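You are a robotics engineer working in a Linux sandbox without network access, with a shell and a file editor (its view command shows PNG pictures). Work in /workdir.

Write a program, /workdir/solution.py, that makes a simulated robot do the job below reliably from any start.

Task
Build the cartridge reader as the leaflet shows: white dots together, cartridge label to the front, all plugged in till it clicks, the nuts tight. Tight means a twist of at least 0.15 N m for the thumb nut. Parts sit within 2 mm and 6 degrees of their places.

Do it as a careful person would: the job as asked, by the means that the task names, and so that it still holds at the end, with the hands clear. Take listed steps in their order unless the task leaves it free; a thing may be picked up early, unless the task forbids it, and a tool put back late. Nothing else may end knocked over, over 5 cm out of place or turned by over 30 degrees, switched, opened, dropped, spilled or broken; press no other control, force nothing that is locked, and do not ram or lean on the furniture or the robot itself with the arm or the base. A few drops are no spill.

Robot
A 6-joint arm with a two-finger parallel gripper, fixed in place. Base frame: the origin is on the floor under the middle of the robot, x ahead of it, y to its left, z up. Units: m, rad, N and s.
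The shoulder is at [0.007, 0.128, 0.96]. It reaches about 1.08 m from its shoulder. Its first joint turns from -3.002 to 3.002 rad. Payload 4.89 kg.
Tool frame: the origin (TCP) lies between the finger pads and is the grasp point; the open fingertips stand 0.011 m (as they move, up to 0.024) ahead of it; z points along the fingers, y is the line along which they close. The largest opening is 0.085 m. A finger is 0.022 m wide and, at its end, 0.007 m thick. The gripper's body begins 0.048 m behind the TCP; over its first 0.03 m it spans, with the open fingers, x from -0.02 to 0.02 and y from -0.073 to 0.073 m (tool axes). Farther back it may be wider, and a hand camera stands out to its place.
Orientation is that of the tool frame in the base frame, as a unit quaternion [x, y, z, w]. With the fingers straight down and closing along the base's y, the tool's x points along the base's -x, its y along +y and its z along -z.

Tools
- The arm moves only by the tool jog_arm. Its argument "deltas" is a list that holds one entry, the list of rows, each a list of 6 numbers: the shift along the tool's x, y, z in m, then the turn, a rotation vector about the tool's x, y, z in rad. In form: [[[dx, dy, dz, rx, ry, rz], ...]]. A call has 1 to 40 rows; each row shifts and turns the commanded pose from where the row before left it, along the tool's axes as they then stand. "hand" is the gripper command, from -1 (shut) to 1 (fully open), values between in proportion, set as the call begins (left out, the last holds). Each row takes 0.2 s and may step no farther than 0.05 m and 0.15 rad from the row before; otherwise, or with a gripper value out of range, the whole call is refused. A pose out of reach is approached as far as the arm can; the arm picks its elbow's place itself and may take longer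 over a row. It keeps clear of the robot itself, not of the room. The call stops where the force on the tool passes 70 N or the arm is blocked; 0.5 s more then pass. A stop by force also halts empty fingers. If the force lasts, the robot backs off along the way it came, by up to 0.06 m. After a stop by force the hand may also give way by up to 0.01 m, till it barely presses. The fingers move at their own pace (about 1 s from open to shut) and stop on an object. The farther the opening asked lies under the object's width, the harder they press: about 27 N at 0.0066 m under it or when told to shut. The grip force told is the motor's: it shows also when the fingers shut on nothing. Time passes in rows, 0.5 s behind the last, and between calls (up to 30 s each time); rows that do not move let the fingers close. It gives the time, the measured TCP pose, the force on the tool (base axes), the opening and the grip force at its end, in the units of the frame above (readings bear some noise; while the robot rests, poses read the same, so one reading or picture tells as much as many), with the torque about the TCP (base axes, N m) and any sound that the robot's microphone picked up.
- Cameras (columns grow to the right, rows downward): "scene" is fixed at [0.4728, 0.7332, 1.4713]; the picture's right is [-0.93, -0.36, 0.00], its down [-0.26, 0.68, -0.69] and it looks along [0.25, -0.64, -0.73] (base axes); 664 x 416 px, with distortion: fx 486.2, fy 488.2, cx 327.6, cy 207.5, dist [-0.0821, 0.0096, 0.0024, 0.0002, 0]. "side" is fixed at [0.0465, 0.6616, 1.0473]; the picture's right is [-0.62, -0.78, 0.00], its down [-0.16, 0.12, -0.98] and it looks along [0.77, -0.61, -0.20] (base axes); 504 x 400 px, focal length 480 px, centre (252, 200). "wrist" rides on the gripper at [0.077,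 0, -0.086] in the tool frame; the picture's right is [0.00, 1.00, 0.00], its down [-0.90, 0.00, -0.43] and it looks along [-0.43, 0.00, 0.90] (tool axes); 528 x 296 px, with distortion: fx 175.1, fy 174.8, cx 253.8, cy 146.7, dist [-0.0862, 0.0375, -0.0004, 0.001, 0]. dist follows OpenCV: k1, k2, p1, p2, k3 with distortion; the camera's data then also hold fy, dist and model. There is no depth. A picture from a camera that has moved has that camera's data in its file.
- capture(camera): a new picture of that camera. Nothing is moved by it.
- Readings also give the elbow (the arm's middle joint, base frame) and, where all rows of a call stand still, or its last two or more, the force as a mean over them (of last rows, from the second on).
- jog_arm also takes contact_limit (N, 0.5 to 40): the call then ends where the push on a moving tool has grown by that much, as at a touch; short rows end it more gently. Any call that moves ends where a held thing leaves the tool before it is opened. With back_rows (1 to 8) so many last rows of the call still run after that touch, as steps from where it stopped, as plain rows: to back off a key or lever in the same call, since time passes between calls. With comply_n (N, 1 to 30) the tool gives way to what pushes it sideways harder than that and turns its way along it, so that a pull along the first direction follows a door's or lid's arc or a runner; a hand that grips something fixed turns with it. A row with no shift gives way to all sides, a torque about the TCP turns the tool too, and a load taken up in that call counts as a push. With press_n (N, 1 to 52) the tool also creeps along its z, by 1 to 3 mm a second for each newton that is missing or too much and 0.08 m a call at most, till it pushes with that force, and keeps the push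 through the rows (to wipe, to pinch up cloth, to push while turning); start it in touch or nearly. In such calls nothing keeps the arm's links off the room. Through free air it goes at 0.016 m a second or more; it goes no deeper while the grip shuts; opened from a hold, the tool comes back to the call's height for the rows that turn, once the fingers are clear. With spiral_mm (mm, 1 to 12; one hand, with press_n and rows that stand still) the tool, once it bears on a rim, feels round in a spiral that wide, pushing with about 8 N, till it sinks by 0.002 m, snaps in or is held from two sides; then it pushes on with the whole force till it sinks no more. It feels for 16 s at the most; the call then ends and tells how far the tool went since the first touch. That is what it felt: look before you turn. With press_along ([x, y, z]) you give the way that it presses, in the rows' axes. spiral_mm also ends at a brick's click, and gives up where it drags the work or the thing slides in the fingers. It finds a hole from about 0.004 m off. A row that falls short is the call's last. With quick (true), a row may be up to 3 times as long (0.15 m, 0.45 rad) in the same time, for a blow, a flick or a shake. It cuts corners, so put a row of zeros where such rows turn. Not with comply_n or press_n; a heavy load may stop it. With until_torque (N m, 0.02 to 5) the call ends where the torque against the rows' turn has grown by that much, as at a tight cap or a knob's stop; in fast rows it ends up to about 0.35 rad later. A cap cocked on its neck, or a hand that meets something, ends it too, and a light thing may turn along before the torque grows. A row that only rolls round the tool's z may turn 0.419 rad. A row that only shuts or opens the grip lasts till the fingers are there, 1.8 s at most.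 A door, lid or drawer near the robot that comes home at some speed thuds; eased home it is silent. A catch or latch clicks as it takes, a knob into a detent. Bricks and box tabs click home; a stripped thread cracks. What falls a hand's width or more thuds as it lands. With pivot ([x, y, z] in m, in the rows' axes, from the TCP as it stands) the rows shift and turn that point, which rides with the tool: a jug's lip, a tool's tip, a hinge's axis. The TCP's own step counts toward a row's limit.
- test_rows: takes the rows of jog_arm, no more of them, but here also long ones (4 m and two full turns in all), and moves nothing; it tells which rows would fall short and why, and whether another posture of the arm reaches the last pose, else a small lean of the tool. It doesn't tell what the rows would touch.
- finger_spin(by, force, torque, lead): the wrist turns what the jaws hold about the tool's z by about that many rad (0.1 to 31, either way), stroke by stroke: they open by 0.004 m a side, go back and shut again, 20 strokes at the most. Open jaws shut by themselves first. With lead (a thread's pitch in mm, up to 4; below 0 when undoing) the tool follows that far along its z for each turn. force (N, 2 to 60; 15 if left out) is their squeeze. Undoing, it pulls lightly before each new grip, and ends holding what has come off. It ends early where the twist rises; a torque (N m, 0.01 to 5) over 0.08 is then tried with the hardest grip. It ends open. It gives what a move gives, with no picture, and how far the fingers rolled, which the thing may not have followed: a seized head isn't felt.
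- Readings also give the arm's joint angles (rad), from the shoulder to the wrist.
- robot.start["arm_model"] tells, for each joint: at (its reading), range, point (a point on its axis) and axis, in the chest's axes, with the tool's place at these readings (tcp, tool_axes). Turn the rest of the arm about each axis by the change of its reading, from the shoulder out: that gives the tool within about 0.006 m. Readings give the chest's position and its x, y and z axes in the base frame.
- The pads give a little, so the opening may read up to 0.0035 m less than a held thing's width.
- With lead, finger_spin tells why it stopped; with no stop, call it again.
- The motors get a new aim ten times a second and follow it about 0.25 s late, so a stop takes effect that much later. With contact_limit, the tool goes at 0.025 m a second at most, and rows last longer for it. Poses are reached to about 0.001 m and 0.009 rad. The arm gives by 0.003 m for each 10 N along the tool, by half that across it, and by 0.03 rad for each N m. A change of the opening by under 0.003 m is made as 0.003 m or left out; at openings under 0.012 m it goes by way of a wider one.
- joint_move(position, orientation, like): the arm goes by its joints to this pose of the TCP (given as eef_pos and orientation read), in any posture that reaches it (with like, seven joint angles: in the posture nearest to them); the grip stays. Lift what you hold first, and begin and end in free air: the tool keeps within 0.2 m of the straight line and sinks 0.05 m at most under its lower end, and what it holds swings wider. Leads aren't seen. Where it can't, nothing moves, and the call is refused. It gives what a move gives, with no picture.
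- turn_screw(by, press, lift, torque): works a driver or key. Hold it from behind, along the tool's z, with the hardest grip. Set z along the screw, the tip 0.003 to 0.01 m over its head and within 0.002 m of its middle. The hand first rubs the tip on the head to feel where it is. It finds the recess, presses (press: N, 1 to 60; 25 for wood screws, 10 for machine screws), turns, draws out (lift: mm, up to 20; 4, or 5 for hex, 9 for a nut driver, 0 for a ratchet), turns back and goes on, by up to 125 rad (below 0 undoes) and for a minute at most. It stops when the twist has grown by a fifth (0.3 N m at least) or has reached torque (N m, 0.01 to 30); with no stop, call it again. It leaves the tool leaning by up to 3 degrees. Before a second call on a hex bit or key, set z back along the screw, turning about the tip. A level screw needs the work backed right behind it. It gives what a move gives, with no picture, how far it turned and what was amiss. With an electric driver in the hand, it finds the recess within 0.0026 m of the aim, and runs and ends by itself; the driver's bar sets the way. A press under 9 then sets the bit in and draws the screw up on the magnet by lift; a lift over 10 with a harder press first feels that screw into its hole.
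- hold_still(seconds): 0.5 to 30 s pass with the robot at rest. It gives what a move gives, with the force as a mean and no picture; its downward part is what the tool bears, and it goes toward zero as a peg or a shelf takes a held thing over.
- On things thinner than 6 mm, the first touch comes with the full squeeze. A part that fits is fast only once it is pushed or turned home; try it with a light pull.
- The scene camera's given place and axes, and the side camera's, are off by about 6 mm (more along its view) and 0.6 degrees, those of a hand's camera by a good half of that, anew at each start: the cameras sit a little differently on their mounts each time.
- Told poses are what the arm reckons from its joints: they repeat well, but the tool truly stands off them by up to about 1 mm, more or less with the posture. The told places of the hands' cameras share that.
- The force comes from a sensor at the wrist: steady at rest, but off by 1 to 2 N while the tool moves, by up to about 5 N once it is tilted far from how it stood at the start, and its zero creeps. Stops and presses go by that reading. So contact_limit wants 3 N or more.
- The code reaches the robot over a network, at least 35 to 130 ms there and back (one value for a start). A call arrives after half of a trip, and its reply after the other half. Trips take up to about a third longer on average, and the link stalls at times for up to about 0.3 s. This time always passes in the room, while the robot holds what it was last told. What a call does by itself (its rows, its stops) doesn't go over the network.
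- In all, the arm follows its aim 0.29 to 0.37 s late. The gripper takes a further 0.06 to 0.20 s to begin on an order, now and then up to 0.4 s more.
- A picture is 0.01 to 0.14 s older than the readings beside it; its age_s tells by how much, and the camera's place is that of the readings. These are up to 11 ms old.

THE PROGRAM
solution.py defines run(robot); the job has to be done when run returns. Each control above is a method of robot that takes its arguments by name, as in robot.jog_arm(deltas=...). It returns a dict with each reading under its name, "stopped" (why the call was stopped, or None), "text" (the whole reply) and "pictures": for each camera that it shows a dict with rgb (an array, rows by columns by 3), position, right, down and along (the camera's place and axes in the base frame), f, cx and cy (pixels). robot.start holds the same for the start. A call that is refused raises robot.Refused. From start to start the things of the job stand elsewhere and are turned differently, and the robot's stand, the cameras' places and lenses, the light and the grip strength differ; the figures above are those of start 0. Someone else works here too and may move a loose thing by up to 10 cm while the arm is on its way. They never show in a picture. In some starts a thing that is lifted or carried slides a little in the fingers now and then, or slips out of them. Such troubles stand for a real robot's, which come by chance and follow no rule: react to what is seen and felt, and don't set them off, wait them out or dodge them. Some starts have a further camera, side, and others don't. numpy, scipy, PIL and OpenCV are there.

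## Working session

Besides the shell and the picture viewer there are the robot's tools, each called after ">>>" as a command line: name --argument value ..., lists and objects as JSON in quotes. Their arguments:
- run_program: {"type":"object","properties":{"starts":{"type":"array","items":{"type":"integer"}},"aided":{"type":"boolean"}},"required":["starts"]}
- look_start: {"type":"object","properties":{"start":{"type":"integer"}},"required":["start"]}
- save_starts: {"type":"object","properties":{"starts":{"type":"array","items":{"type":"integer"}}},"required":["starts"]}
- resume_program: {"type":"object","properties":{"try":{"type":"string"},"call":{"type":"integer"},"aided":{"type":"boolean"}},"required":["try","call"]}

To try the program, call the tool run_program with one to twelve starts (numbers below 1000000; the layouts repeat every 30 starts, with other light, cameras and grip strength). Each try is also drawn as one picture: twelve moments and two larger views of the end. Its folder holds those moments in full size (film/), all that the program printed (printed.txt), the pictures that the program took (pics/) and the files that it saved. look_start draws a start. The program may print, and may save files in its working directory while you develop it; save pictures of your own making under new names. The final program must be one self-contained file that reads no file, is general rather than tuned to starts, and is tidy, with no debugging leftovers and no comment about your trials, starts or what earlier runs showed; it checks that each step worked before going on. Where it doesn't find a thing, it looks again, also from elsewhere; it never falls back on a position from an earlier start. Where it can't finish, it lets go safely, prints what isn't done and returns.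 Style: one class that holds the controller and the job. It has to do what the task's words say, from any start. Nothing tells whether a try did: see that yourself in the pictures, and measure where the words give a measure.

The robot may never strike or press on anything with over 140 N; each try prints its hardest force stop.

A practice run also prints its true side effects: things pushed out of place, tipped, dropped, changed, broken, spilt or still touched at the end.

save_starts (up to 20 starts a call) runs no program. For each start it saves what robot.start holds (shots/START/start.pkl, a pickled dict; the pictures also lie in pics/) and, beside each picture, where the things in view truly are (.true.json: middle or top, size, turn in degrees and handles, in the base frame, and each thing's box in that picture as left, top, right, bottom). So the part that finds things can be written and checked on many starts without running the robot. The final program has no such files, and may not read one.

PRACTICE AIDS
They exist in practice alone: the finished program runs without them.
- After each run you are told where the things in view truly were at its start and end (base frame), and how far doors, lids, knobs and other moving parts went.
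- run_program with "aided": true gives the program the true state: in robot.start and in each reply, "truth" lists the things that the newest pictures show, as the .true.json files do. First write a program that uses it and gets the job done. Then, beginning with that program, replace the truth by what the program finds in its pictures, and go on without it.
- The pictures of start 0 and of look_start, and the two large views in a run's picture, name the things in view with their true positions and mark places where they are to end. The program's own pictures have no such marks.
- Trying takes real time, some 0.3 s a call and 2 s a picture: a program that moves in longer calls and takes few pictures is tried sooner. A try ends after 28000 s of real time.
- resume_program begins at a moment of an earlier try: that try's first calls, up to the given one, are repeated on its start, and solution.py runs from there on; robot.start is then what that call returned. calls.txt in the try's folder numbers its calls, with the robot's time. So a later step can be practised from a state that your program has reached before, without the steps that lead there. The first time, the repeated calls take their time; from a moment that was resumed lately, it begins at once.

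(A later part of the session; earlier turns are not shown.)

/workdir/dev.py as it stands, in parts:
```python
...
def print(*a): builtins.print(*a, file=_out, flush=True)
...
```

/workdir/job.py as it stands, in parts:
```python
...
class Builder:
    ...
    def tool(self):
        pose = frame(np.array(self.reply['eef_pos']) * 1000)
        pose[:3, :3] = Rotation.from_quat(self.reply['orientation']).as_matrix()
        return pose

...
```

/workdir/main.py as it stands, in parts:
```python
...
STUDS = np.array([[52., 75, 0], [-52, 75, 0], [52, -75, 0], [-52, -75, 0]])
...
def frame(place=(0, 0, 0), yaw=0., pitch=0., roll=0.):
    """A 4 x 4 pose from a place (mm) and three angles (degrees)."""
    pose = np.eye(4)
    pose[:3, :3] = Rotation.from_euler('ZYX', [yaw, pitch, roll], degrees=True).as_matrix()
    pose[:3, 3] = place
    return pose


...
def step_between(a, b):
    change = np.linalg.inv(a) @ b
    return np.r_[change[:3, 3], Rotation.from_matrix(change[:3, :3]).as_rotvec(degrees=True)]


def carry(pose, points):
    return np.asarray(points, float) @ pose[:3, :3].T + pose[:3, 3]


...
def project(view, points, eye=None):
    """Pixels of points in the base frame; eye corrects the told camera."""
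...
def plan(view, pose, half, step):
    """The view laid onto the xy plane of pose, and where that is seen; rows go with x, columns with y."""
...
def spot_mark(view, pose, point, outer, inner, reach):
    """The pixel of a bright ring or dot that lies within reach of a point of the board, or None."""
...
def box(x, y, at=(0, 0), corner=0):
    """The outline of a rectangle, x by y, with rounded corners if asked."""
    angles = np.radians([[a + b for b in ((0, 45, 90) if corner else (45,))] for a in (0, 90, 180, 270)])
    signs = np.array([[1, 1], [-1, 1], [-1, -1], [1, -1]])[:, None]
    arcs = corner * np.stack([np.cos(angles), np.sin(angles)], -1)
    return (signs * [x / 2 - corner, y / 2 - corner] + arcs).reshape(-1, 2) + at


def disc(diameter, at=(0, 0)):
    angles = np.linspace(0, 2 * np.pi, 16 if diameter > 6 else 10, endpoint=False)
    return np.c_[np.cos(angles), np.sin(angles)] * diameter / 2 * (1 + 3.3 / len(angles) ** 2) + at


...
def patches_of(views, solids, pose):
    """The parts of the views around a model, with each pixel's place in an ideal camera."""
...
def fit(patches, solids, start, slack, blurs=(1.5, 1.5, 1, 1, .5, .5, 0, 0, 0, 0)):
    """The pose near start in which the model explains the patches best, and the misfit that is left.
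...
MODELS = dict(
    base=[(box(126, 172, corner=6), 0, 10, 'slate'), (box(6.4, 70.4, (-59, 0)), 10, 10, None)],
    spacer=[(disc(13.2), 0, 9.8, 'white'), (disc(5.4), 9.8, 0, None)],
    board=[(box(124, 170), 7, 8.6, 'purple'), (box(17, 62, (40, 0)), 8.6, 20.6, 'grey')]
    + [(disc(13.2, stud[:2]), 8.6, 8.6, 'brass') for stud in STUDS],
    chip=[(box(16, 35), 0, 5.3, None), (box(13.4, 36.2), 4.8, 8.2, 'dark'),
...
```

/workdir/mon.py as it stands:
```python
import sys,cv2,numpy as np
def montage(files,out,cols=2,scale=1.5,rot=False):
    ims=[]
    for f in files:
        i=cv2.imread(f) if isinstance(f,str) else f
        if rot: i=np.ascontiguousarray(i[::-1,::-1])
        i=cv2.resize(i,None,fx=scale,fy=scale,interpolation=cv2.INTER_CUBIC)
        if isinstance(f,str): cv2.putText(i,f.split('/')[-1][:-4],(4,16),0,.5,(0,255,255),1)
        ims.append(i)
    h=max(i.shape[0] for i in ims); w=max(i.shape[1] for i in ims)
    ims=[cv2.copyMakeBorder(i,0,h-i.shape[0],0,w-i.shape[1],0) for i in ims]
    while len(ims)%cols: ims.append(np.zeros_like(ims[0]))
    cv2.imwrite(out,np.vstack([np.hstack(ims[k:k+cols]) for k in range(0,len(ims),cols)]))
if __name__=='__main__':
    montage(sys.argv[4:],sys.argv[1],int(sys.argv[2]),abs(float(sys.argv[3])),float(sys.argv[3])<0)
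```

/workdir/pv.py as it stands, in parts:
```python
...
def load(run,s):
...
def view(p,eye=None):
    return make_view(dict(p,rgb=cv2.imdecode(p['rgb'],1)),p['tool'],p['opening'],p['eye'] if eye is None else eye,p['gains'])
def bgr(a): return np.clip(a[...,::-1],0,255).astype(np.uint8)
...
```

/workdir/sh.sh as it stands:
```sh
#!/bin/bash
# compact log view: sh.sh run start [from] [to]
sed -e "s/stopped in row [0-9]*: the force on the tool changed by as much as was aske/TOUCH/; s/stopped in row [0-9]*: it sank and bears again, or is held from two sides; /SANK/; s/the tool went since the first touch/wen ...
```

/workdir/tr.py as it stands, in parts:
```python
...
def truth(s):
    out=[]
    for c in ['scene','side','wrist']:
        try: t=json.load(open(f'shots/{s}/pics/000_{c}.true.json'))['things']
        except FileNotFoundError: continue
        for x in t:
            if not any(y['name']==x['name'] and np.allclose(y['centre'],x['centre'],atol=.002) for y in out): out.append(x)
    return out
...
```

View /workdir/v/a.png

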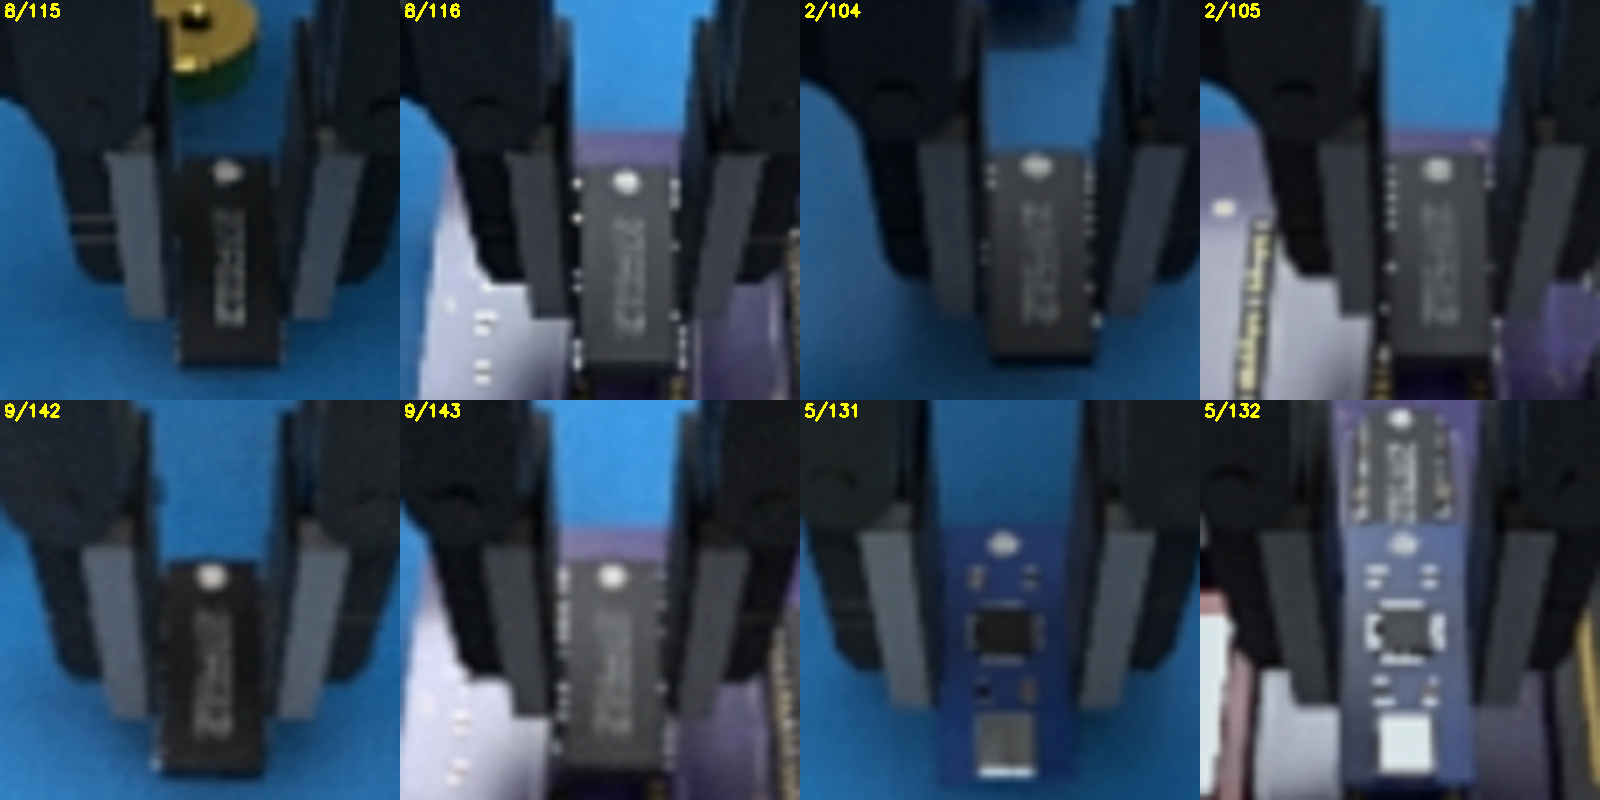

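```bash
cd /workdir
cat tr.py; cat lay.py | head -30; export OPENBLAS_NUM_THREADS=1; python - <<'E'
import json,glob
f=glob.glob('/workdir/shots/1/**/*.true.json',recursive=True); print(f)
d=json.load(open(f[0])); print(json.dumps(d)[:1500])
E
```

```text
import json,glob,pickle,numpy as np
def truth(s):
    out=[]
    for c in ['scene','side','wrist']:
        try: t=json.load(open(f'shots/{s}/pics/000_{c}.true.json'))['things']
        except FileNotFoundError: continue
        for x in t:
            if not any(y['name']==x['name'] and np.allclose(y['centre'],x['centre'],atol=.002) for y in out): out.append(x)
    return out
if __name__=='__main__':
  by={}
  for s in range(30):
    d=pickle.load(open(f'shots/{s}/start.pkl','rb'))
    T=truth(s)
    print(s,d['eef_pos'],len(T),list(d['pictures']),d['chest position'],d['joint angles'], 'f',d['pictures']['wrist']['f'])
    for t in T: by.setdefault(t['name'],[]).append((s,t))
  for n,l in by.items():
    c=np.array([t['centre'] for s,t in l])
    print(n,len(l),c.min(0),c.max(0),set(tuple(t['size']) for s,t in l),'tilts',[(s,t['tilt']) for s,t in l if t['tilt']>0])
    if n in('reader board','clear cover','game cartridge'): print([(s,t['yaw'],t['centre']) for s,t in l])
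from tr import *
import cv2
COL={'spacer':(255,255,255),'reader board':(200,50,150),'clear cover':(200,200,200),'memory chip':(0,0,0),'controller module':(150,0,0),'display module':(0,0,255),'thumb nut':(0,200,255),'menu knob':(0,0,200),'game cartridge':(0,120,255)}
ims=[];allp=[]
for s in range(30):
    T=truth(s); c=[t for t in T if 'game' in t['name']]
    b=np.array(c[0]['centre'][:2])+[.05,.262]
    im=np.full((280,470,3),(110,150,90),np.uint8)
    P=lambda p:(int(235-(p[1]-b[1])*500),int(140-(p[0]-b[0])*500))
    cv2.rectangle(im,P(b+[.13,.31]),P(b+[-.15,-.31]),(190,120,40),-1)
    cv2.rectangle(im,P(b+[.063,.086]),P(b-[.063,.086]),(90,70,60),-1)
    for t in T:
        if t['name'] not in COL: continue
        a=np.radians(t['yaw']);R=np.array([[np.cos(a),-np.sin(a)],[np.sin(a),np.cos(a)]])
        q=np.array([P(np.array(t['centre'][:2])+R@(np.array(t['size'][:2])/2*k)) for k in([1,1],[1,-1],[-1,-1],[-1,1])])
        if t['size'][0]>.1: cv2.polylines(im,[q],True,COL[t['name']],2)
        else: cv2.fillPoly(im,[q],COL[t['name']])
        if t['tilt']>0: cv2.putText(im,str(t['tilt']),(q[:,0].max(),q[:,1].min()),0,.4,(0,255,255),1)
        allp.append((t['name'],*(np.array(t['centre'][:2])-b),t['centre'][0]))
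    cv2.putText(im,'%d (%.3f,%.3f) n=%d'%(s,*b,len(T)),(4,14),0,.5,(0,0,0),1)
    ims.append(im)
from mon import montage
montage(ims[:16],'v/a.png',4,1);montage(ims[16:],'v/b.png',4,1)
for n in COL:
    a=np.array([p[1:] for p in allp if p[0]==n]);print(n,a.min(0).round(3),a.max(0).round(3))
['/workdir/shots/1/pics/000_wrist.true.json', '/workdir/shots/1/pics/000_side.true.json', '/workdir/shots/1/pics/000_scene.true.json']
{"time_s": 0.0, "things": [{"name": "spacer", "centre": [0.568, -0.116, 0.747], "size": [0.013, 0.013, 0.01], "yaw": 132.0, "tilt": 20, "foot_top_z": [0.739, 0.755]}, {"name": "spacer", "centre": [0.621, 0.228, 0.749], "size": [0.013, 0.013, 0.01], "yaw": 100.0, "tilt": 0, "foot_top_z": [0.744, 0.754]}, {"name": "spacer", "centre": [0.571, 0.107, 0.748], "size": [0.013, 0.013, 0.01], "yaw": 92.0, "tilt": 32, "foot_top_z": [0.74, 0.756]}, {"name": "spacer", "centre": [0.567, 0.004, 0.745], "size": [0.013, 0.013, 0.01], "yaw": 76.0, "tilt": 0, "foot_top_z": [0.74, 0.75]}, {"name": "reader board", "centre": [0.8, 0.251, 0.771], "size": [0.17, 0.124, 0.04], "yaw": -90.0, "tilt": 0, "foot_top_z": [0.751, 0.79], "box": [250, 175, 311, 208]}, {"name": "clear cover", "centre": [0.824, -0.192, 0.759], "size": [0.172, 0.126, 0.034], "yaw": -172.0, "tilt": 2, "foot_top_z": [0.74, 0.778], "box": [100, 172, 152, 222]}, {"name": "memory chip", "centre": [0.685, 0.186, 0.748], "size": [0.036, 0.016, 0.008], "yaw": -90.0, "tilt": 0, "foot_top_z": [0.744, 0.752], "box": [251, 154, 264, 161]}, {"name": "memory chip", "centre": [0.582, 0.185, 0.748], "size": [0.036, 0.016, 0.008], "yaw": -162.0, "tilt": 0, "foot_top_z": [0.744, 0.752], "box": [252, 113, 262, 128]}, {"name": "controller module", "centre": [0.569, 0.25, 0.75], "size": [0.046, 0.018, 0.013], "yaw": 142.0,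 "tilt": 9, "foot_top_z": [0.739, 0.76], "box": [276, 105, 293, 124]}, {"name": "display module", "centre": [0.664, 0.254, 0.75]
```

```bash
cd /workdir && export OPENBLAS_NUM_THREADS=1; cat > t17.py <<'E'
from tr import *
from main import *
from scipy.optimize import linprog
np.set_printoptions(suppress=True,linewidth=200,precision=1)
K={'memory chip':('chip',16,36,4),'controller module':('controller',18,44,6.3),'display module':('display',27,42,6),'menu knob':('knob',19.5,0,7.5),'thumb nut':('nut',20,0,6),'spacer':('spacer',13,0,5),'game cartridge':('cartridge',9,52,29)}
def rel(p):
    h=np.where((p[:,0]>-160)&(p[:,0]<140)&(abs(p[:,1])<320),0.,-4)
    for y in (-66,-22,22,66): h=np.where(np.hypot(p[:,0]+110,p[:,1]-y)<1.8,5,h)
    for y in (155,275): h=np.where((abs(p[:,0]-65)<45)&(abs(p[:,1]-y)<1.5),7,h)
    return h
for s in range(30):
    T=truth(s); c=[t for t in T if 'game' in t['name']][0]
    b=np.array(c['centre'][:2])*1000+[50,262]
    for t in T:
        if t['name'] not in K: continue
        k,w,l,h=K[t['name']]
        if k=='spacer' and t['tilt']<1 : continue
        p=np.array(t['centre'][:2])*1000-b
        if l: g=np.stack(np.meshgrid(np.linspace(-w/2,w/2,19),np.linspace(-l/2,l/2,45)),-1).reshape(-1,2)
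        else: g=np.concatenate([disc(d) for d in np.linspace(1,w,10)])
        g=g@frame(yaw=t['yaw']+90)[:2,:2].T
        H=rel(g+p)
        r=linprog([1,0,0],-np.c_[np.ones(len(g)),g],-H,bounds=(None,None)).x
        tilt=np.degrees(np.arctan(np.hypot(*r[1:])))
        if t['tilt']>0 or np.ptp(H)>0: print(s,k,p,'yaw',t['yaw']+90,'true tilt',t['tilt'],'z',t['centre'][2]*1000-744-h,'| LP %.1f %.1f'%(tilt,r[0]),'share',(H==H.max()).mean().round(2), 'cart yaw',c['yaw'])
E
python t17.py
```

```text
0 chip [-155.  146.] yaw 157.0 true tilt 0 z 0.0 | LP 0.0 -0.0 share 0.78 cart yaw -90.0
0 controller [-162.  257.] yaw 171.0 true tilt 15 z -2.3 | LP 15.6 -0.6 share 0.39 cart yaw -90.0
0 knob [ -22. -328.] yaw -72.0 true tilt 14 z -1.5 | LP 12.3 -1.9 share 0.04 cart yaw -90.0
1 spacer [-167. -152.] yaw 222.0 true tilt 20 z -2.0 | LP 0.0 -4.0 share 1.0 cart yaw -90.0
1 spacer [-164.   71.] yaw 182.0 true tilt 32 z -1.0 | LP 20.4 -1.6 share 0.12 cart yaw -90.0
1 chip [-153.  149.] yaw -72.0 true tilt 0 z 0.0 | LP 0.0 -0.0 share 0.7 cart yaw -90.0
1 controller [-166.  214.] yaw 232.0 true tilt 9 z -0.2999999999999998 | LP 7.9 -0.8 share 0.33 cart yaw -90.0
2 spacer [-164.  -36.] yaw 199.0 true tilt 30 z -2.0 | LP 20.3 -1.6 share 0.11 cart yaw -90.0
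2 chip [-155.  150.] yaw -72.0 true tilt 0 z 0.0 | LP 0.0 -0.0 share 0.64 cart yaw -90.0
2 display [-170.  294.] yaw 44.0 true tilt 10 z -2.0 | LP 6.6 -1.2 share 0.19 cart yaw -90.0
3 spacer [-167.  130.] yaw -80.0 true tilt 22 z -2.0 | LP 0.0 -4.0 share 1.0 cart yaw -90.0
3 chip [-168.  -91.] yaw 102.0 true tilt 9 z -1.0 | LP 8.3 -1.2 share 0.28 cart yaw -90.0
3 display [-146.  256.] yaw 192.0 true tilt 0 z 0.0 | LP 0.0 -0.0 share 0.96 cart yaw -90.0
4 display [-170.  231.] yaw 80.0 true tilt 9 z -1.0 | LP 6.9 -1.2 share 0.26 cart yaw -90.0
5 display [-164.  250.] yaw 86.0 true tilt 14 z 0.0 | LP 8.8 -0.6 share 0.41 cart yaw -90.0
6 display [-157.  226.] yaw 163.0 true tilt 10 z -2.0 | LP 0.0 -0.0 share 0.61 cart yaw -90.0
7 spacer [-169.   89.] yaw 188.0 true tilt 90 z -3.0 | LP 0.0 -4.0 share 1.0 cart yaw -90.0
7 display [-164.  224.] yaw 81.0 true tilt 13 z 0.0 | LP 8.5 -0.6 share 0.41 cart yaw -90.0
8 chip [-115.  -20.] yaw 197.0 true tilt 8 z 1.0 | LP 25.1 3.8 share 0.02 cart yaw -90.0
8 controller [-168.  234.] yaw -71.0 true tilt 8 z -1.2999999999999998 | LP 7.1 -1.0 share 0.31 cart yaw -90.0
8 display [-31. 310.] yaw -23.0 true tilt 0 z 0.0 | LP 0.0 -0.0 share 0.76 cart yaw -90.0
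9 chip [-170.   40.] yaw 189.0 true tilt 15 z -2.0 | LP 14.0 -2.0 share 0.01 cart yaw -90.0
9 display [-168.  318.] yaw 122.0 true tilt 10 z -2.0 | LP 6.9 -1.0 share 0.12 cart yaw -90.0
10 chip [-146.   99.] yaw 50.0 true tilt 0 z 0.0 | LP 0.0 -0.0 share 0.95 cart yaw -90.0
10 controller [-159.  241.] yaw 45.0 true tilt 0 z 0.7000000000000002 | LP 0.0 -0.0 share 0.53 cart yaw -90.0
11 chip [-114.   28.] yaw 55.0 true tilt 3 z 1.0 | LP 11.9 3.8 share 0.02 cart yaw -90.0
11 display [-143.  232.] yaw 156.0 true tilt 0 z 0.0 | LP 0.0 -0.0 share 0.98 cart yaw -90.0
12 knob [ -17. -330.] yaw 78.0 true tilt 13 z -2.5 | LP 0.0 -4.0 share 1.0 cart yaw -90.0
13 chip [-147.   59.] yaw 68.0 true tilt 0 z 0.0 | LP 0.0 -0.0 share 0.88 cart yaw -90.0
14 chip [-148.  167.] yaw 79.0 true tilt 0 z 0.0 | LP 0.0 -0.0 share 0.83 cart yaw -90.0
14 controller [-164.  248.] yaw 14.0 true tilt 15 z -2.3 | LP 12.4 -0.9 share 0.28 cart yaw -90.0
14 display [-132.  315.] yaw -89.0 true tilt 10 z -2.0 | LP 0.0 -0.0 share 0.68 cart yaw -90.0
15 chip [-157.  -79.] yaw -61.0 true tilt 0 z 0.0 | LP 0.0 -0.0 share 0.59 cart yaw -90.0
15 display [-154.  272.] yaw 228.0 true tilt 0 z 0.0 | LP 0.0 -0.0 share 0.69 cart yaw -90.0
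16 spacer [-164.  -39.] yaw 161.0 true tilt 30 z -2.0 | LP 20.3 -1.6 share 0.11 cart yaw -90.0
16 chip [-144.  176.] yaw 59.0 true tilt 0 z 0.0 | LP 0.0 -0.0 share 0.97 cart yaw -90.0
16 display [-146.  309.] yaw 24.0 true tilt 0 z 0.0 | LP 0.0 -0.0 share 0.74 cart yaw -90.0
16 knob [ -47. -329.] yaw -22.0 true tilt 14 z -2.5 | LP 11.9 -1.9 share 0.02 cart yaw -90.0
17 chip [-168.  149.] yaw -35.0 true tilt 15 z -2.0 | LP 9.0 -1.3 share 0.15 cart yaw -90.0
17 display [-164.  258.] yaw 157.0 true tilt 10 z -2.0 | LP 9.2 -0.7 share 0.35 cart yaw -90.0
18 spacer [-164. -113.] yaw 248.0 true tilt 30 z -2.0 | LP 20.4 -1.6 share 0.12 cart yaw -90.0
18 chip [-154.  -17.] yaw 79.0 true tilt 0 z 0.0 | LP 0.0 -0.0 share 0.67 cart yaw -90.0
18 display [-153.  234.] yaw 89.0 true tilt 0 z 0.0 | LP 0.0 -0.0 share 0.67 cart yaw -90.0
19 chip [-160.   70.] yaw 19.0 true tilt 15 z -2.0 | LP 16.6 -0.0 share 0.5 cart yaw -90.0
19 controller [-165.  249.] yaw 139.0 true tilt 10 z -0.2999999999999998 | LP 8.6 -0.8 share 0.33 cart yaw -90.0
20 spacer [-165.    0.] yaw 230.0 true tilt 34 z -1.0 | LP 18.9 -1.8 share 0.06 cart yaw -90.0
20 spacer [-166.  152.] yaw 10.0 true tilt 22 z -2.0 | LP 17.2 -2.0 share 0.01 cart yaw -90.0
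20 controller [-163.  221.] yaw -5.0 true tilt 15 z -2.3 | LP 16.0 -0.9 share 0.34 cart yaw -90.0
21 controller [-149.  291.] yaw 41.0 true tilt 0 z 0.7000000000000002 | LP 0.0 -0.0 share 0.86 cart yaw -90.0
21 knob [-110. -329.] yaw 197.0 true tilt 13 z -2.5 | LP 11.7 -2.0 share 0.01 cart yaw -90.0
22 controller [-142.  273.] yaw -90.0 true tilt 0 z 0.7000000000000002 | LP 0.0 -0.0 share 0.89 cart yaw -90.0
22 knob [-149. -314.] yaw 141.0 true tilt 0 z -0.5 | LP 0.0 -0.0 share 0.89 cart yaw -90.0
23 spacer [-171.   53.] yaw -7.0 true tilt 90 z -3.0 | LP 0.0 -4.0 share 1.0 cart yaw -90.0
23 chip [-152.  170.] yaw 69.0 true tilt 0 z 0.0 | LP 0.0 -0.0 share 0.73 cart yaw -90.0
23 display [-146.  232.] yaw 157.0 true tilt 0 z 0.0 | LP 0.0 -0.0 share 0.94 cart yaw -90.0
26 chip [-155.  156.] yaw 178.0 true tilt 15 z -2.0 | LP 0.0 -0.0 share 0.8 cart yaw -90.0
26 controller [-137.  322.] yaw 116.0 true tilt 15 z -0.2999999999999998 | LP 11.2 -0.4 share 0.4 cart yaw -90.0
27 chip [-163.  147.] yaw -48.0 true tilt 12 z 0.0 | LP 10.5 -0.6 share 0.39 cart yaw -90.0
28 knob [-155. -311.] yaw 251.0 true tilt 0 z -0.5 | LP 0.0 -0.0 share 0.83 cart yaw -90.0
29 chip [-145.    4.] yaw -40.0 true tilt 0 z 0.0 | LP 0.0 -0.0 share 0.98 cart yaw -90.0
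29 display [-154.  225.] yaw 173.0 true tilt 10 z -2.0 | LP 0.0 -0.0 share 0.71 cart yaw -90.0
```

```bash
cd /workdir && export OPENBLAS_NUM_THREADS=1; cat > t18.py <<'E'
from pv import *
np.set_printoptions(suppress=True,linewidth=200,precision=2)
M0=np.eye(4); a=np.array([-.4303,0,.9027]); M0[:3,:3]=np.array([[0,1,0],np.cross(a,[0,1,0]),a]).T; M0[:3,3]=[76.8,0,-86]
for s in (1,2,3,5,6,7,8,9,14):
  raw=[]
  with open(f'runs/021_start{s}/log.pkl','rb') as f: raw=pickle.load(f)
  L=load('021',s); gap=(np.array(raw['position'])-L[0]['position'])*1000; print('start',s,gap); line=''
  for i,p in enumerate(L):
    if not p['held'] or p['held'][0] not in('chip','display','controller'): continue
    kind,hp=p['held']; v=view(p); tool=v.told@np.linalg.inv(M0); 
    first=not L[i-1]['held']
    if first: g=(tool@hp)[:3,1]@gap
    pose=tool@hp@frame((0,-g,0)); dot=[so for so in MODELS[kind] if so[3]=='white']
    f=fit(patches_of([v],dot,pose),dot,pose,(2,2,0,0,0,0)).pose
    d=step_between(pose,f)[:2]
    pt=np.r_[dot[0][0].mean(0),dot[0][1]]
    px=spot_mark(v,pose,pt,2.2,0,4); e=None
    if px is not None:
        e=least_squares(lambda x:project(v,carry(pose,pt+[*x,0]))-px,[0,0]).x
    T=[t for t in p['truth'] if kind in t['name']]
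    t=min(T,key=lambda t:np.linalg.norm(np.array(t['centre'])*1000-pose[:3,3]))
    print('  ' if first else '      ',kind[:3],i,d,e,t['tilt'] or '')
E
python t18.py
```

```text
start 1 [ 0.34  0.61 -0.05]
   chi 128 [-0.    0.58] [0.01 0.53] 1
       chi 129 [-0.03  0.51] [-0.02  0.55] 2
   chi 139 [-0.16  0.17] [-0.13  0.29] 1
       chi 140 [-0.03  0.3 ] [-0.04  0.34] 1
   dis 150 [-0.03 -0.1 ] [-0.01 -0.06] 
       dis 151 [-0.05 -0.17] [-0.04 -0.03] 
   con 161 [ 0.18 -0.11] [ 0.15 -0.05] 9
   con 167 [0.03 0.1 ] [0.04 0.12] 1
       con 168 [0.08 0.14] [0.02 0.17] 1
start 2 [ 0.57 -0.42 -0.03]
   chi 104 [-0.14  0.46] [-0.14  0.42] 2
       chi 105 [ 0.01 -0.3 ] [-0.02 -0.22] 
   chi 115 [-0.08  0.25] [-0.05  0.32] 2
       chi 116 [-0.04  0.38] [-0.03  0.42] 2
   dis 126 [-0.1  -0.25] [-0.07 -0.01] 10
   dis 132 [ 0.04 -0.4 ] [ 0.04 -0.35] 
       dis 133 [-0.01 -0.33] [-0.04 -0.27] 
start 3 [ 0.9  -0.38 -0.1 ]
   chi 99 [-0.25 -0.07] [-0.24 -0.09] 
       chi 100 [-0.18 -0.1 ] [-0.2  -0.09] 1
   chi 110 [0.16 0.26] [0.21 0.28] 10
   chi 130 [ 0.08 -0.21] [ 0.09 -0.22] 
       chi 131 [ 0.07 -0.22] [ 0.05 -0.23] 1
       chi 132 [ 0.07 -0.21] [ 0.06 -0.23] 
   dis 142 [ 0.09 -0.56] [ 0.07 -0.7 ] 1
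       dis 143 [ 0.1  -0.62] [ 0.13 -0.5 ] 1
       dis 144 [ 0.13 -0.48] [ 0.13 -0.51] 2
       dis 145 [ 0.15 -0.46] [ 0.15 -0.49] 2
start 5 [ 0.58 -0.36 -0.03]
   chi 92 [ 0.05 -0.06] [ 0.04 -0.04] 1
       chi 93 [ 0.03 -0.08] [ 0.02 -0.1 ] 
   chi 103 [-0.1  -0.48] [-0.07 -0.49] 1
       chi 104 [-0.14 -0.56] [-0.11 -0.56] 1
   dis 114 [-0.26  0.12] [-0.25  0.17] 12
   dis 120 [-0.08 -0.02] [-0.07  0.09] 
       dis 121 [-0.06 -0.04] [-0.08  0.19] 
   con 131 [-0.02 -0.17] [-0.03 -0.17] 
       con 132 [ 0.02 -0.1 ] [-0.08 -0.07] 
       con 133 [ 0.05 -0.79] [ 0.03 -0.83] 7
       con 134 [ 0.05 -0.75] [ 0.05 -0.77] 9
   con 144 [0.14 0.2 ] [0.12 0.22] 
       con 145 [0.16 0.32] [0.05 0.26] 
start 6 [ 0.39 -0.73 -0.08]
   chi 86 [ 0.04 -0.4 ] [ 0.04 -0.39] 2
       chi 87 [ 0.05 -0.37] [ 0.05 -0.37] 2
   chi 97 [-0.15  0.08] [-0.15 -0.13] 1
       chi 98 [-0.17  0.02] [-0.17 -0.01] 1
   dis 108 [-0.05 -0.08] [-0.07  0.11] 10
   dis 114 [-0.11 -0.22] [-0.13 -0.36] 
       dis 115 [-0.11 -0.17] [-0.1  -0.11] 
       dis 116 [0.02 0.37] [0.02 0.41] 8
       dis 117 [0.01 0.6 ] [-0.02  0.51] 9
   dis 127 [ 0.02 -0.49] [-0.05 -0.41] 
       dis 128 [ 0.02 -0.43] [-0.01 -0.31] 
       dis 129 [-0.12 -0.2 ] [-0.1  -0.15] 2
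start 7 [ 0.71 -0.26 -0.04]
   chi 120 [ 0.05 -0.11] [ 0.06 -0.03] 1
       chi 121 [ 0.15 -0.02] [0.15 0.03] 1
   chi 131 [-0.17  0.06] [-0.17  0.04] 
       chi 132 [-0.2   0.01] [-0.19 -0.02] 
   dis 142 [-0.1  -0.71] [-0.13 -0.66] 14
   dis 148 [-0.09 -0.3 ] [-0.13 -0.31] 
       dis 149 [-0.15 -0.29] [-0.17 -0.16] 
   con 159 [0.41 0.32] [0.38 0.32] 
   con 165 [0.29 0.37] [0.28 0.37] 
   con 171 [0.29 0.61] [0.28 0.62] 1
   con 177 [ 0.4  -0.17] [ 0.38 -0.16] 
   con 183 [0.39 0.06] [0.42 0.15] 
   con 189 [0.34 0.38] [0.37 0.47] 
   con 199 [0.35 0.08] [0.33 0.11] 
   con 250 [ 0.35 -0.27] [ 0.34 -0.18] 
   con 256 [ 0.33 -0.14] [ 0.33 -0.11] 
start 8 [-0.96 -0.35 -0.11]
   chi 80 [-0.27  0.14] [-0.27  0.01] 1
       chi 81 [-0.29  0.12] [-0.27  0.11] 1
   chi 91 [0.11 0.05] [0.15 0.08] 3
   chi 115 [0.27 0.33] [0.26 0.36] 
       chi 116 [ 0.21 -1.63] [ 0.19 -1.6 ] 
   dis 126 [0.3  0.58] [0.29 1.04] 
       dis 127 [0.38 0.68] [0.39 0.97] 
   con 137 [-0.09 -0.36] [-0.07 -0.32] 9
   con 147 [-0.03  0.08] [0.02 0.07] 
   con 153 [0.1  0.28] [0.11 0.31] 
start 9 [ 0.53 -0.6  -0.06]
   chi 125 [ 0.16 -0.56] [ 0.17 -0.44] 
       chi 126 [ 0.31 -0.42] [ 0.29 -0.38] 
   chi 136 [0.21 0.23] [0.27 0.36] 17
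   chi 142 [ 0.17 -0.29] [ 0.14 -0.23] 2
       chi 143 [ 0.24 -0.28] [ 0.24 -0.25] 2
   dis 153 [1.31 0.38] [1.27 0.55] 13
       dis 154 [1.22 0.48] [1.2  0.54] 13
       dis 155 [1.21 0.5 ] [1.2  0.59] 13
       dis 156 [1.22 0.59] [1.27 0.61] 12
start 14 [ 0.85  0.58 -0.11]
   chi 97 [-0.29  0.39] [-0.28  0.36] 
       chi 98 [-0.26  0.43] [-0.26  0.48] 
   chi 108 [ 0.04 -0.72] [ 0.01 -0.75] 
       chi 109 [-0.   -0.69] [ 0.01 -0.72] 1
   dis 119 [0.13 0.01] [0.21 0.22] 10
   dis 125 [-0.14  0.84] [-0.17  1.08] 
       dis 126 [0.01 0.91] [-0.    0.96] 
   con 136 [-0.14 -0.16] [-0.14 -0.17] 15
   con 151 [ 0.42 -0.34] [ 0.4  -0.37] 
   con 184 [ 0.38 -0.11] [ 0.41 -0.15] 1
   con 199 [ 0.41 -0.35] [ 0.39 -0.34] 
   con 259 [0.41 0.15] [0.38 0.11] 
```

```bash
cd /workdir && export OPENBLAS_NUM_THREADS=1; for s in 1 5; do ./sh.sh 021 $s | awk '/== step 10/{f=1} /== step 11/{f=0} f' | cut -c1-200;  ./sh.sh 021 $s | grep -E "(touch|pressed) (chip|knob|cartr|nut|board)" | cut -c1-100; done; for s in 0 2 3 6 7 8 9 14; do ./sh.sh 021 $s | grep -E "(touch|pressed) (chip|board)" | cut -d' ' -f3- | tr '\n' ' '; echo; done; python pv.py 021 1 0 180 181 182 183 169 170
```

```text
== step 10 after call 507 time 720 cpu 44
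730 p176 free cover [ 825.3 -191. 759.1] yaw -82.6 tilt 1.2 | err [0.3 1. 0.1] yaw 0 true tilt 2
730 p176 found cover [ 825.5 -191. 759.2] yaw -82.7 tilt 0.0 | err [0.5 1. 0.2] yaw 0 true tilt 2
735 p177 still cover 0.8
740 p177 gripped cover [ 825.5 -191. 759.2] yaw -82.7 tilt 0.0 | err [0.5 1. 0.2] yaw 0 true tilt 2 True 18.9 [0. 0. 0. 0. 0. 0.]
740 p178 hold cover [ 825.1 -191.3 759.4] yaw -82.4 tilt 0.1 | err [0.1 0.7 0.4] yaw -0 true tilt 2
749 p179 hold cover [736.3 36.9 826.7] yaw -0.3 tilt 0.3 | err [0.3 0.9 0.7] yaw -0 true tilt 2
749 p179 slide cover [-0. -0.1 0. 0. -0. -0. ] [-0. -0.4 0. -0. -0. 0. ]
 752 #529 {lim: 4} [776.3 37.5 852.5] [0.9, -0.1, -1.2] w18.9 ['TOUCH']
752 p179 touch cover 37.1
 771 #530 {P: 8, sp: 3} [773.8 39.7 814.7] [-3.0, -13.2, 8.6] w19.1 ['went: [-0.002, 0.0031, -0.0005]']
771 p179 spiral cover [-2.5 2. 0.7 0.8 0.2 -1.1]
784 p183 score cover 0.4
784 p183 track base [-1.59 1.75 0.77] [-1.04 2.04 -0.45] 1.2
784 p183 sits cover [743.9 43.9 776.9] yaw -0.6 tilt 0.0 | err [ 9.9 5.9 -6.1] yaw -2 true tilt 0 [ 9.8 4.1 -6.2 -1.3]
 NOT ACCEPTED fast True [(array([-0., -1., 39.]), -89.0, 0)]
784 p183 done cover [734.2 38.8 783.1] yaw 0.7 tilt 0.0 | err [0.2 0.8 0.1] yaw -0 true tilt 0
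468 p118 touch board 22.9
526 p129 touch chip [ 0.5 -0.2 -3.4 -0.1 0.1 -0. ]
528 p129 pressed chip [ 0.7 -0.6 0.9 0.2 -0. -0. ]
572 p140 touch chip [-0. -0.2 -1.2 -0. -0.2 0.2]
574 p140 pressed chip [-0.4 0. 0.6 0. 0.2 0.2]
814 p190 touch nut 9.9
1024 p201 touch nut 10.1
1230 p212 touch nut 5.5
1434 p223 touch nut 4.5
1639 p234 touch knob [ 0.2 0.1 -0.8 0.1 0.1 0.4]
1641 p234 pressed knob [ 0.3 -0.3 0.8 0.3 0. 0.5]
1683 p245 touch cartridge [-0.1 -0.1 -7.2 0.2 0.1 0.4]
1685 p245 pressed cartridge [-0. 0.1 0.9 0.2 0. 0.4]
== step 10 after call 470 time 709 cpu 43
719 p153 free cover [ 862.3 -104.9 760.4] yaw -177.5 tilt 0.6 | err [ 0.3 -0.9 -0.6] yaw -1 true tilt 0
719 p153 found cover [ 862.4 -104.8 760.7] yaw -177.5 tilt 0.0 | err [ 0.4 -0.8 -0.3] yaw -1 true tilt 0
727 p154 still cover 1.0
732 p154 gripped cover [ 862.4 -104.8 760.7] yaw -177.5 tilt 0.0 | err [ 0.4 -0.8 -0.3] yaw -1 true tilt 0 True 18.7 [0. 0. 0. 0. 0. 0.]
732 p155 hold cover [ 861.9 -104.8 760.6] yaw -177.6 tilt 0.1 | err [-0.1 -0.8 -0.4] yaw 0 true tilt 0
743 p156 hold cover [785.5 83.7 827.1] yaw -0.3 tilt 0.3 | err [-0.5 -1.3 0.1] yaw -0 true tilt 0
743 p156 slide cover [-0. -0.9 0. -0. -0. -0. ] [-0. -0.9 0. -0. -0. 0. ]
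 746 #492 {lim: 4} [825.3 85.5 850.3] [0.6, -0.4, 0.8] w18.7 ['TOUCH']
746 p156 touch cover 34.2
 751 #493 {P: 8, sp: 3} [825.8 87. 815.5] [-0.3, 0.8, 1.0] w18.7 ['went: [0.0005, 0.0015, -0.0348]', 'SANK']
751 p156 spiral cover [-0.8 -0. 0.6 -0.3 -0.3 0.1]
765 p160 score cover 0.3
765 p160 track base [ 0.12 0.2 -0.07] [ 0.16 1.08 -0.73] 1.1
765 p160 sits cover [790.7 89.3 788.8] yaw 0.9 tilt 0.0 | err [4.7 3.3 5.8] yaw 1 true tilt 0 [4.9 4.4 6. 0.9]
 NOT ACCEPTED fast True [(array([ 0., 1., 39.]), -90.0, 0)]
765 p160 done cover [785.9 85.4 782.9] yaw 0.0 tilt 0.0 | err [-0.1 -0.6 -0.1] yaw 0 true tilt 0
368 p82 touch board -0.7
413 p93 touch chip [-0.5 0.7 -3. -0. 0. -0.3]
415 p93 pressed chip [-0.1 0.8 0.5 -0. 0. -0.3]
463 p104 touch chip [ 0.3 -1. -0.8 -0. 0. -0.1]
465 p104 pressed chip [ 0.5 -0.2 0.5 -0.1 -0.1 -0.1]
796 p167 touch nut 4.8
1004 p178 touch nut 4.8
1211 p189 touch nut 4.4
1418 p200 touch nut 4.8
1626 p211 touch knob [ 0.1 -0.5 -0.4 -0. 0. -0.3]
1628 p211 pressed knob [-0.3 -0.1 0.8 -0.2 -0.3 -0.3]
1672 p222 touch cartridge [-0.7 -0.1 -8.1 -0. -0.2 -0.2]
1674 p222 pressed cartridge [-0.6 0.1 0.6 -0. 0. -0.2]
touch board 1.7 
touch board 35.7 touch chip [-0.1 -0. -3.2 -0.1 -0.1 -0. ] pressed chip [-0.1 -0.4 -0.4 -0. -0.2 -0. ] touch chip [-0.3 0.6 -2.7 -0.1 0.1 0.2] pressed chip [-0.6 0.4 -0.2 -0.1 0.1 0.2] 
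touch board 0.6 touch chip [ 0.2 0.6 -1.8 -0.1 -0.1 -0.1] pressed chip [-0.4 0.4 -0.4 0.1 -0.2 -0.1] touch chip [-0.4 0.6 -3.9 -0.1 0.1 -0.3] pressed chip [-0.3 0.7 -3.5 -0.2 -0.1 -0.3] touch chip [-0.5 -0.4 -1.5 0.1 0.2 0.3] pressed chip [-1.3 -2. -0.2 -0.7 0.9 0.7] 
touch board 0.4 touch chip [ 0.6 -0.3 -2.3 -0.1 -0.2 -0.2] pressed chip [ 0.6 0.1 -0.5 -0.3 -0.3 -0.2] touch chip [ 0.6 0.1 -1.7 -0. 0.2 -0.2] pressed chip [ 0.6 0.3 0.1 -0. 0.2 -0.2] 
touch board 26.6 touch chip [-0. 0.2 -2.7 0. -0.3 -0.1] pressed chip [-0.4 0. 0.8 0.2 -0.2 -0.1] touch chip [ 0.6 0. -1.2 -0.1 0.1 -0.1] pressed chip [ 0.3 0.3 0. -0.2 -0. -0.1] 
touch board 25.7 touch chip [ 0.1 0. -2.9 -0. 0. -0. ] pressed chip [ 0.4 0.9 -0. -0.3 0. -0. ] touch chip [-0.4 -0. -3.4 -0.1 0.1 -0.2] pressed chip [-0.8 -0.6 -1.9 0.3 -0. -0.4] 
touch board 36.7 touch chip [-0.8 0.2 -1.6 0.1 0.2 0.1] pressed chip [-0.8 -0.4 -0.6 0.2 0.1 0.1] touch chip [ 0.2 -0.5 -3.7 0. -0.2 0.2] pressed chip [-0.7 -0.1 0.2 0.2 -0.1 0.1] 
touch board 35.8 touch chip [ 0.3 0.6 -1.3 -0.2 -0. 0. ] pressed chip [ 0.2 0.4 0.1 -0. 0.2 -0.1] touch chip [ 0.3 -0.6 -2. -0. 0. -0.1] pressed chip [ 0.1 -0.5 -0.2 -0.1 -0.1 -0.1] 
```

View /workdir/v/a.png

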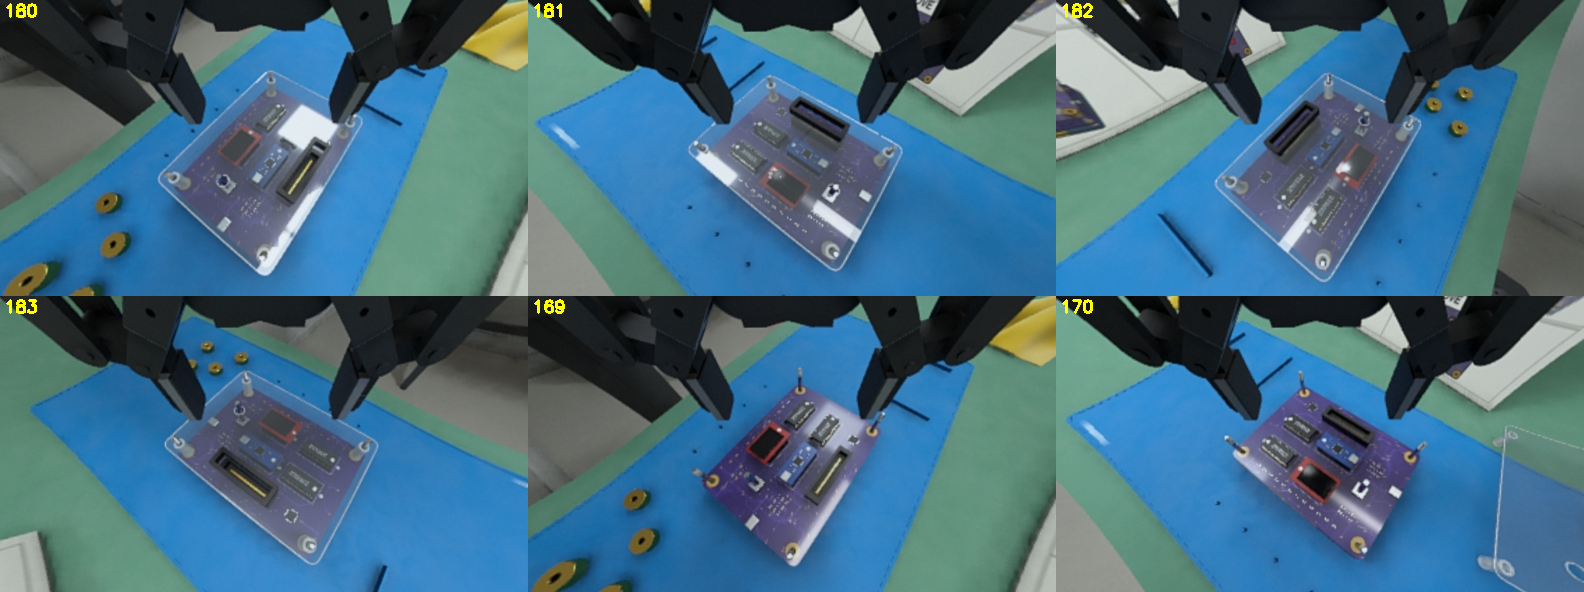

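```bash
cd /workdir && export OPENBLAS_NUM_THREADS=1; cat > t19.py <<'E'
from pv import *
np.set_printoptions(suppress=True,linewidth=200,precision=2)
ims=[]
for s,idx in ((1,180),(5,157)):
    L=load('021',s); V=[view(p) for p in L[idx:idx+4]]; base=L[idx+5]['base']
    for v in V[:2]:
        im,seen=plan(v,base@frame((0,0,46)),(75,95),.4); im=bgr(im).copy()
        n=np.array(im.shape[:2])//2
        for q in list(box(126,172,corner=6))+list(STUDS[:,:2]): cv2.circle(im,(int(n[1]+q[1]/.4),int(n[0]+q[0]/.4)),1,(0,0,255),-1)
        ims.append(im)
montage(ims,'v/a.png',2,1.5)
E
python t19.py
```

```text
(no output)
```

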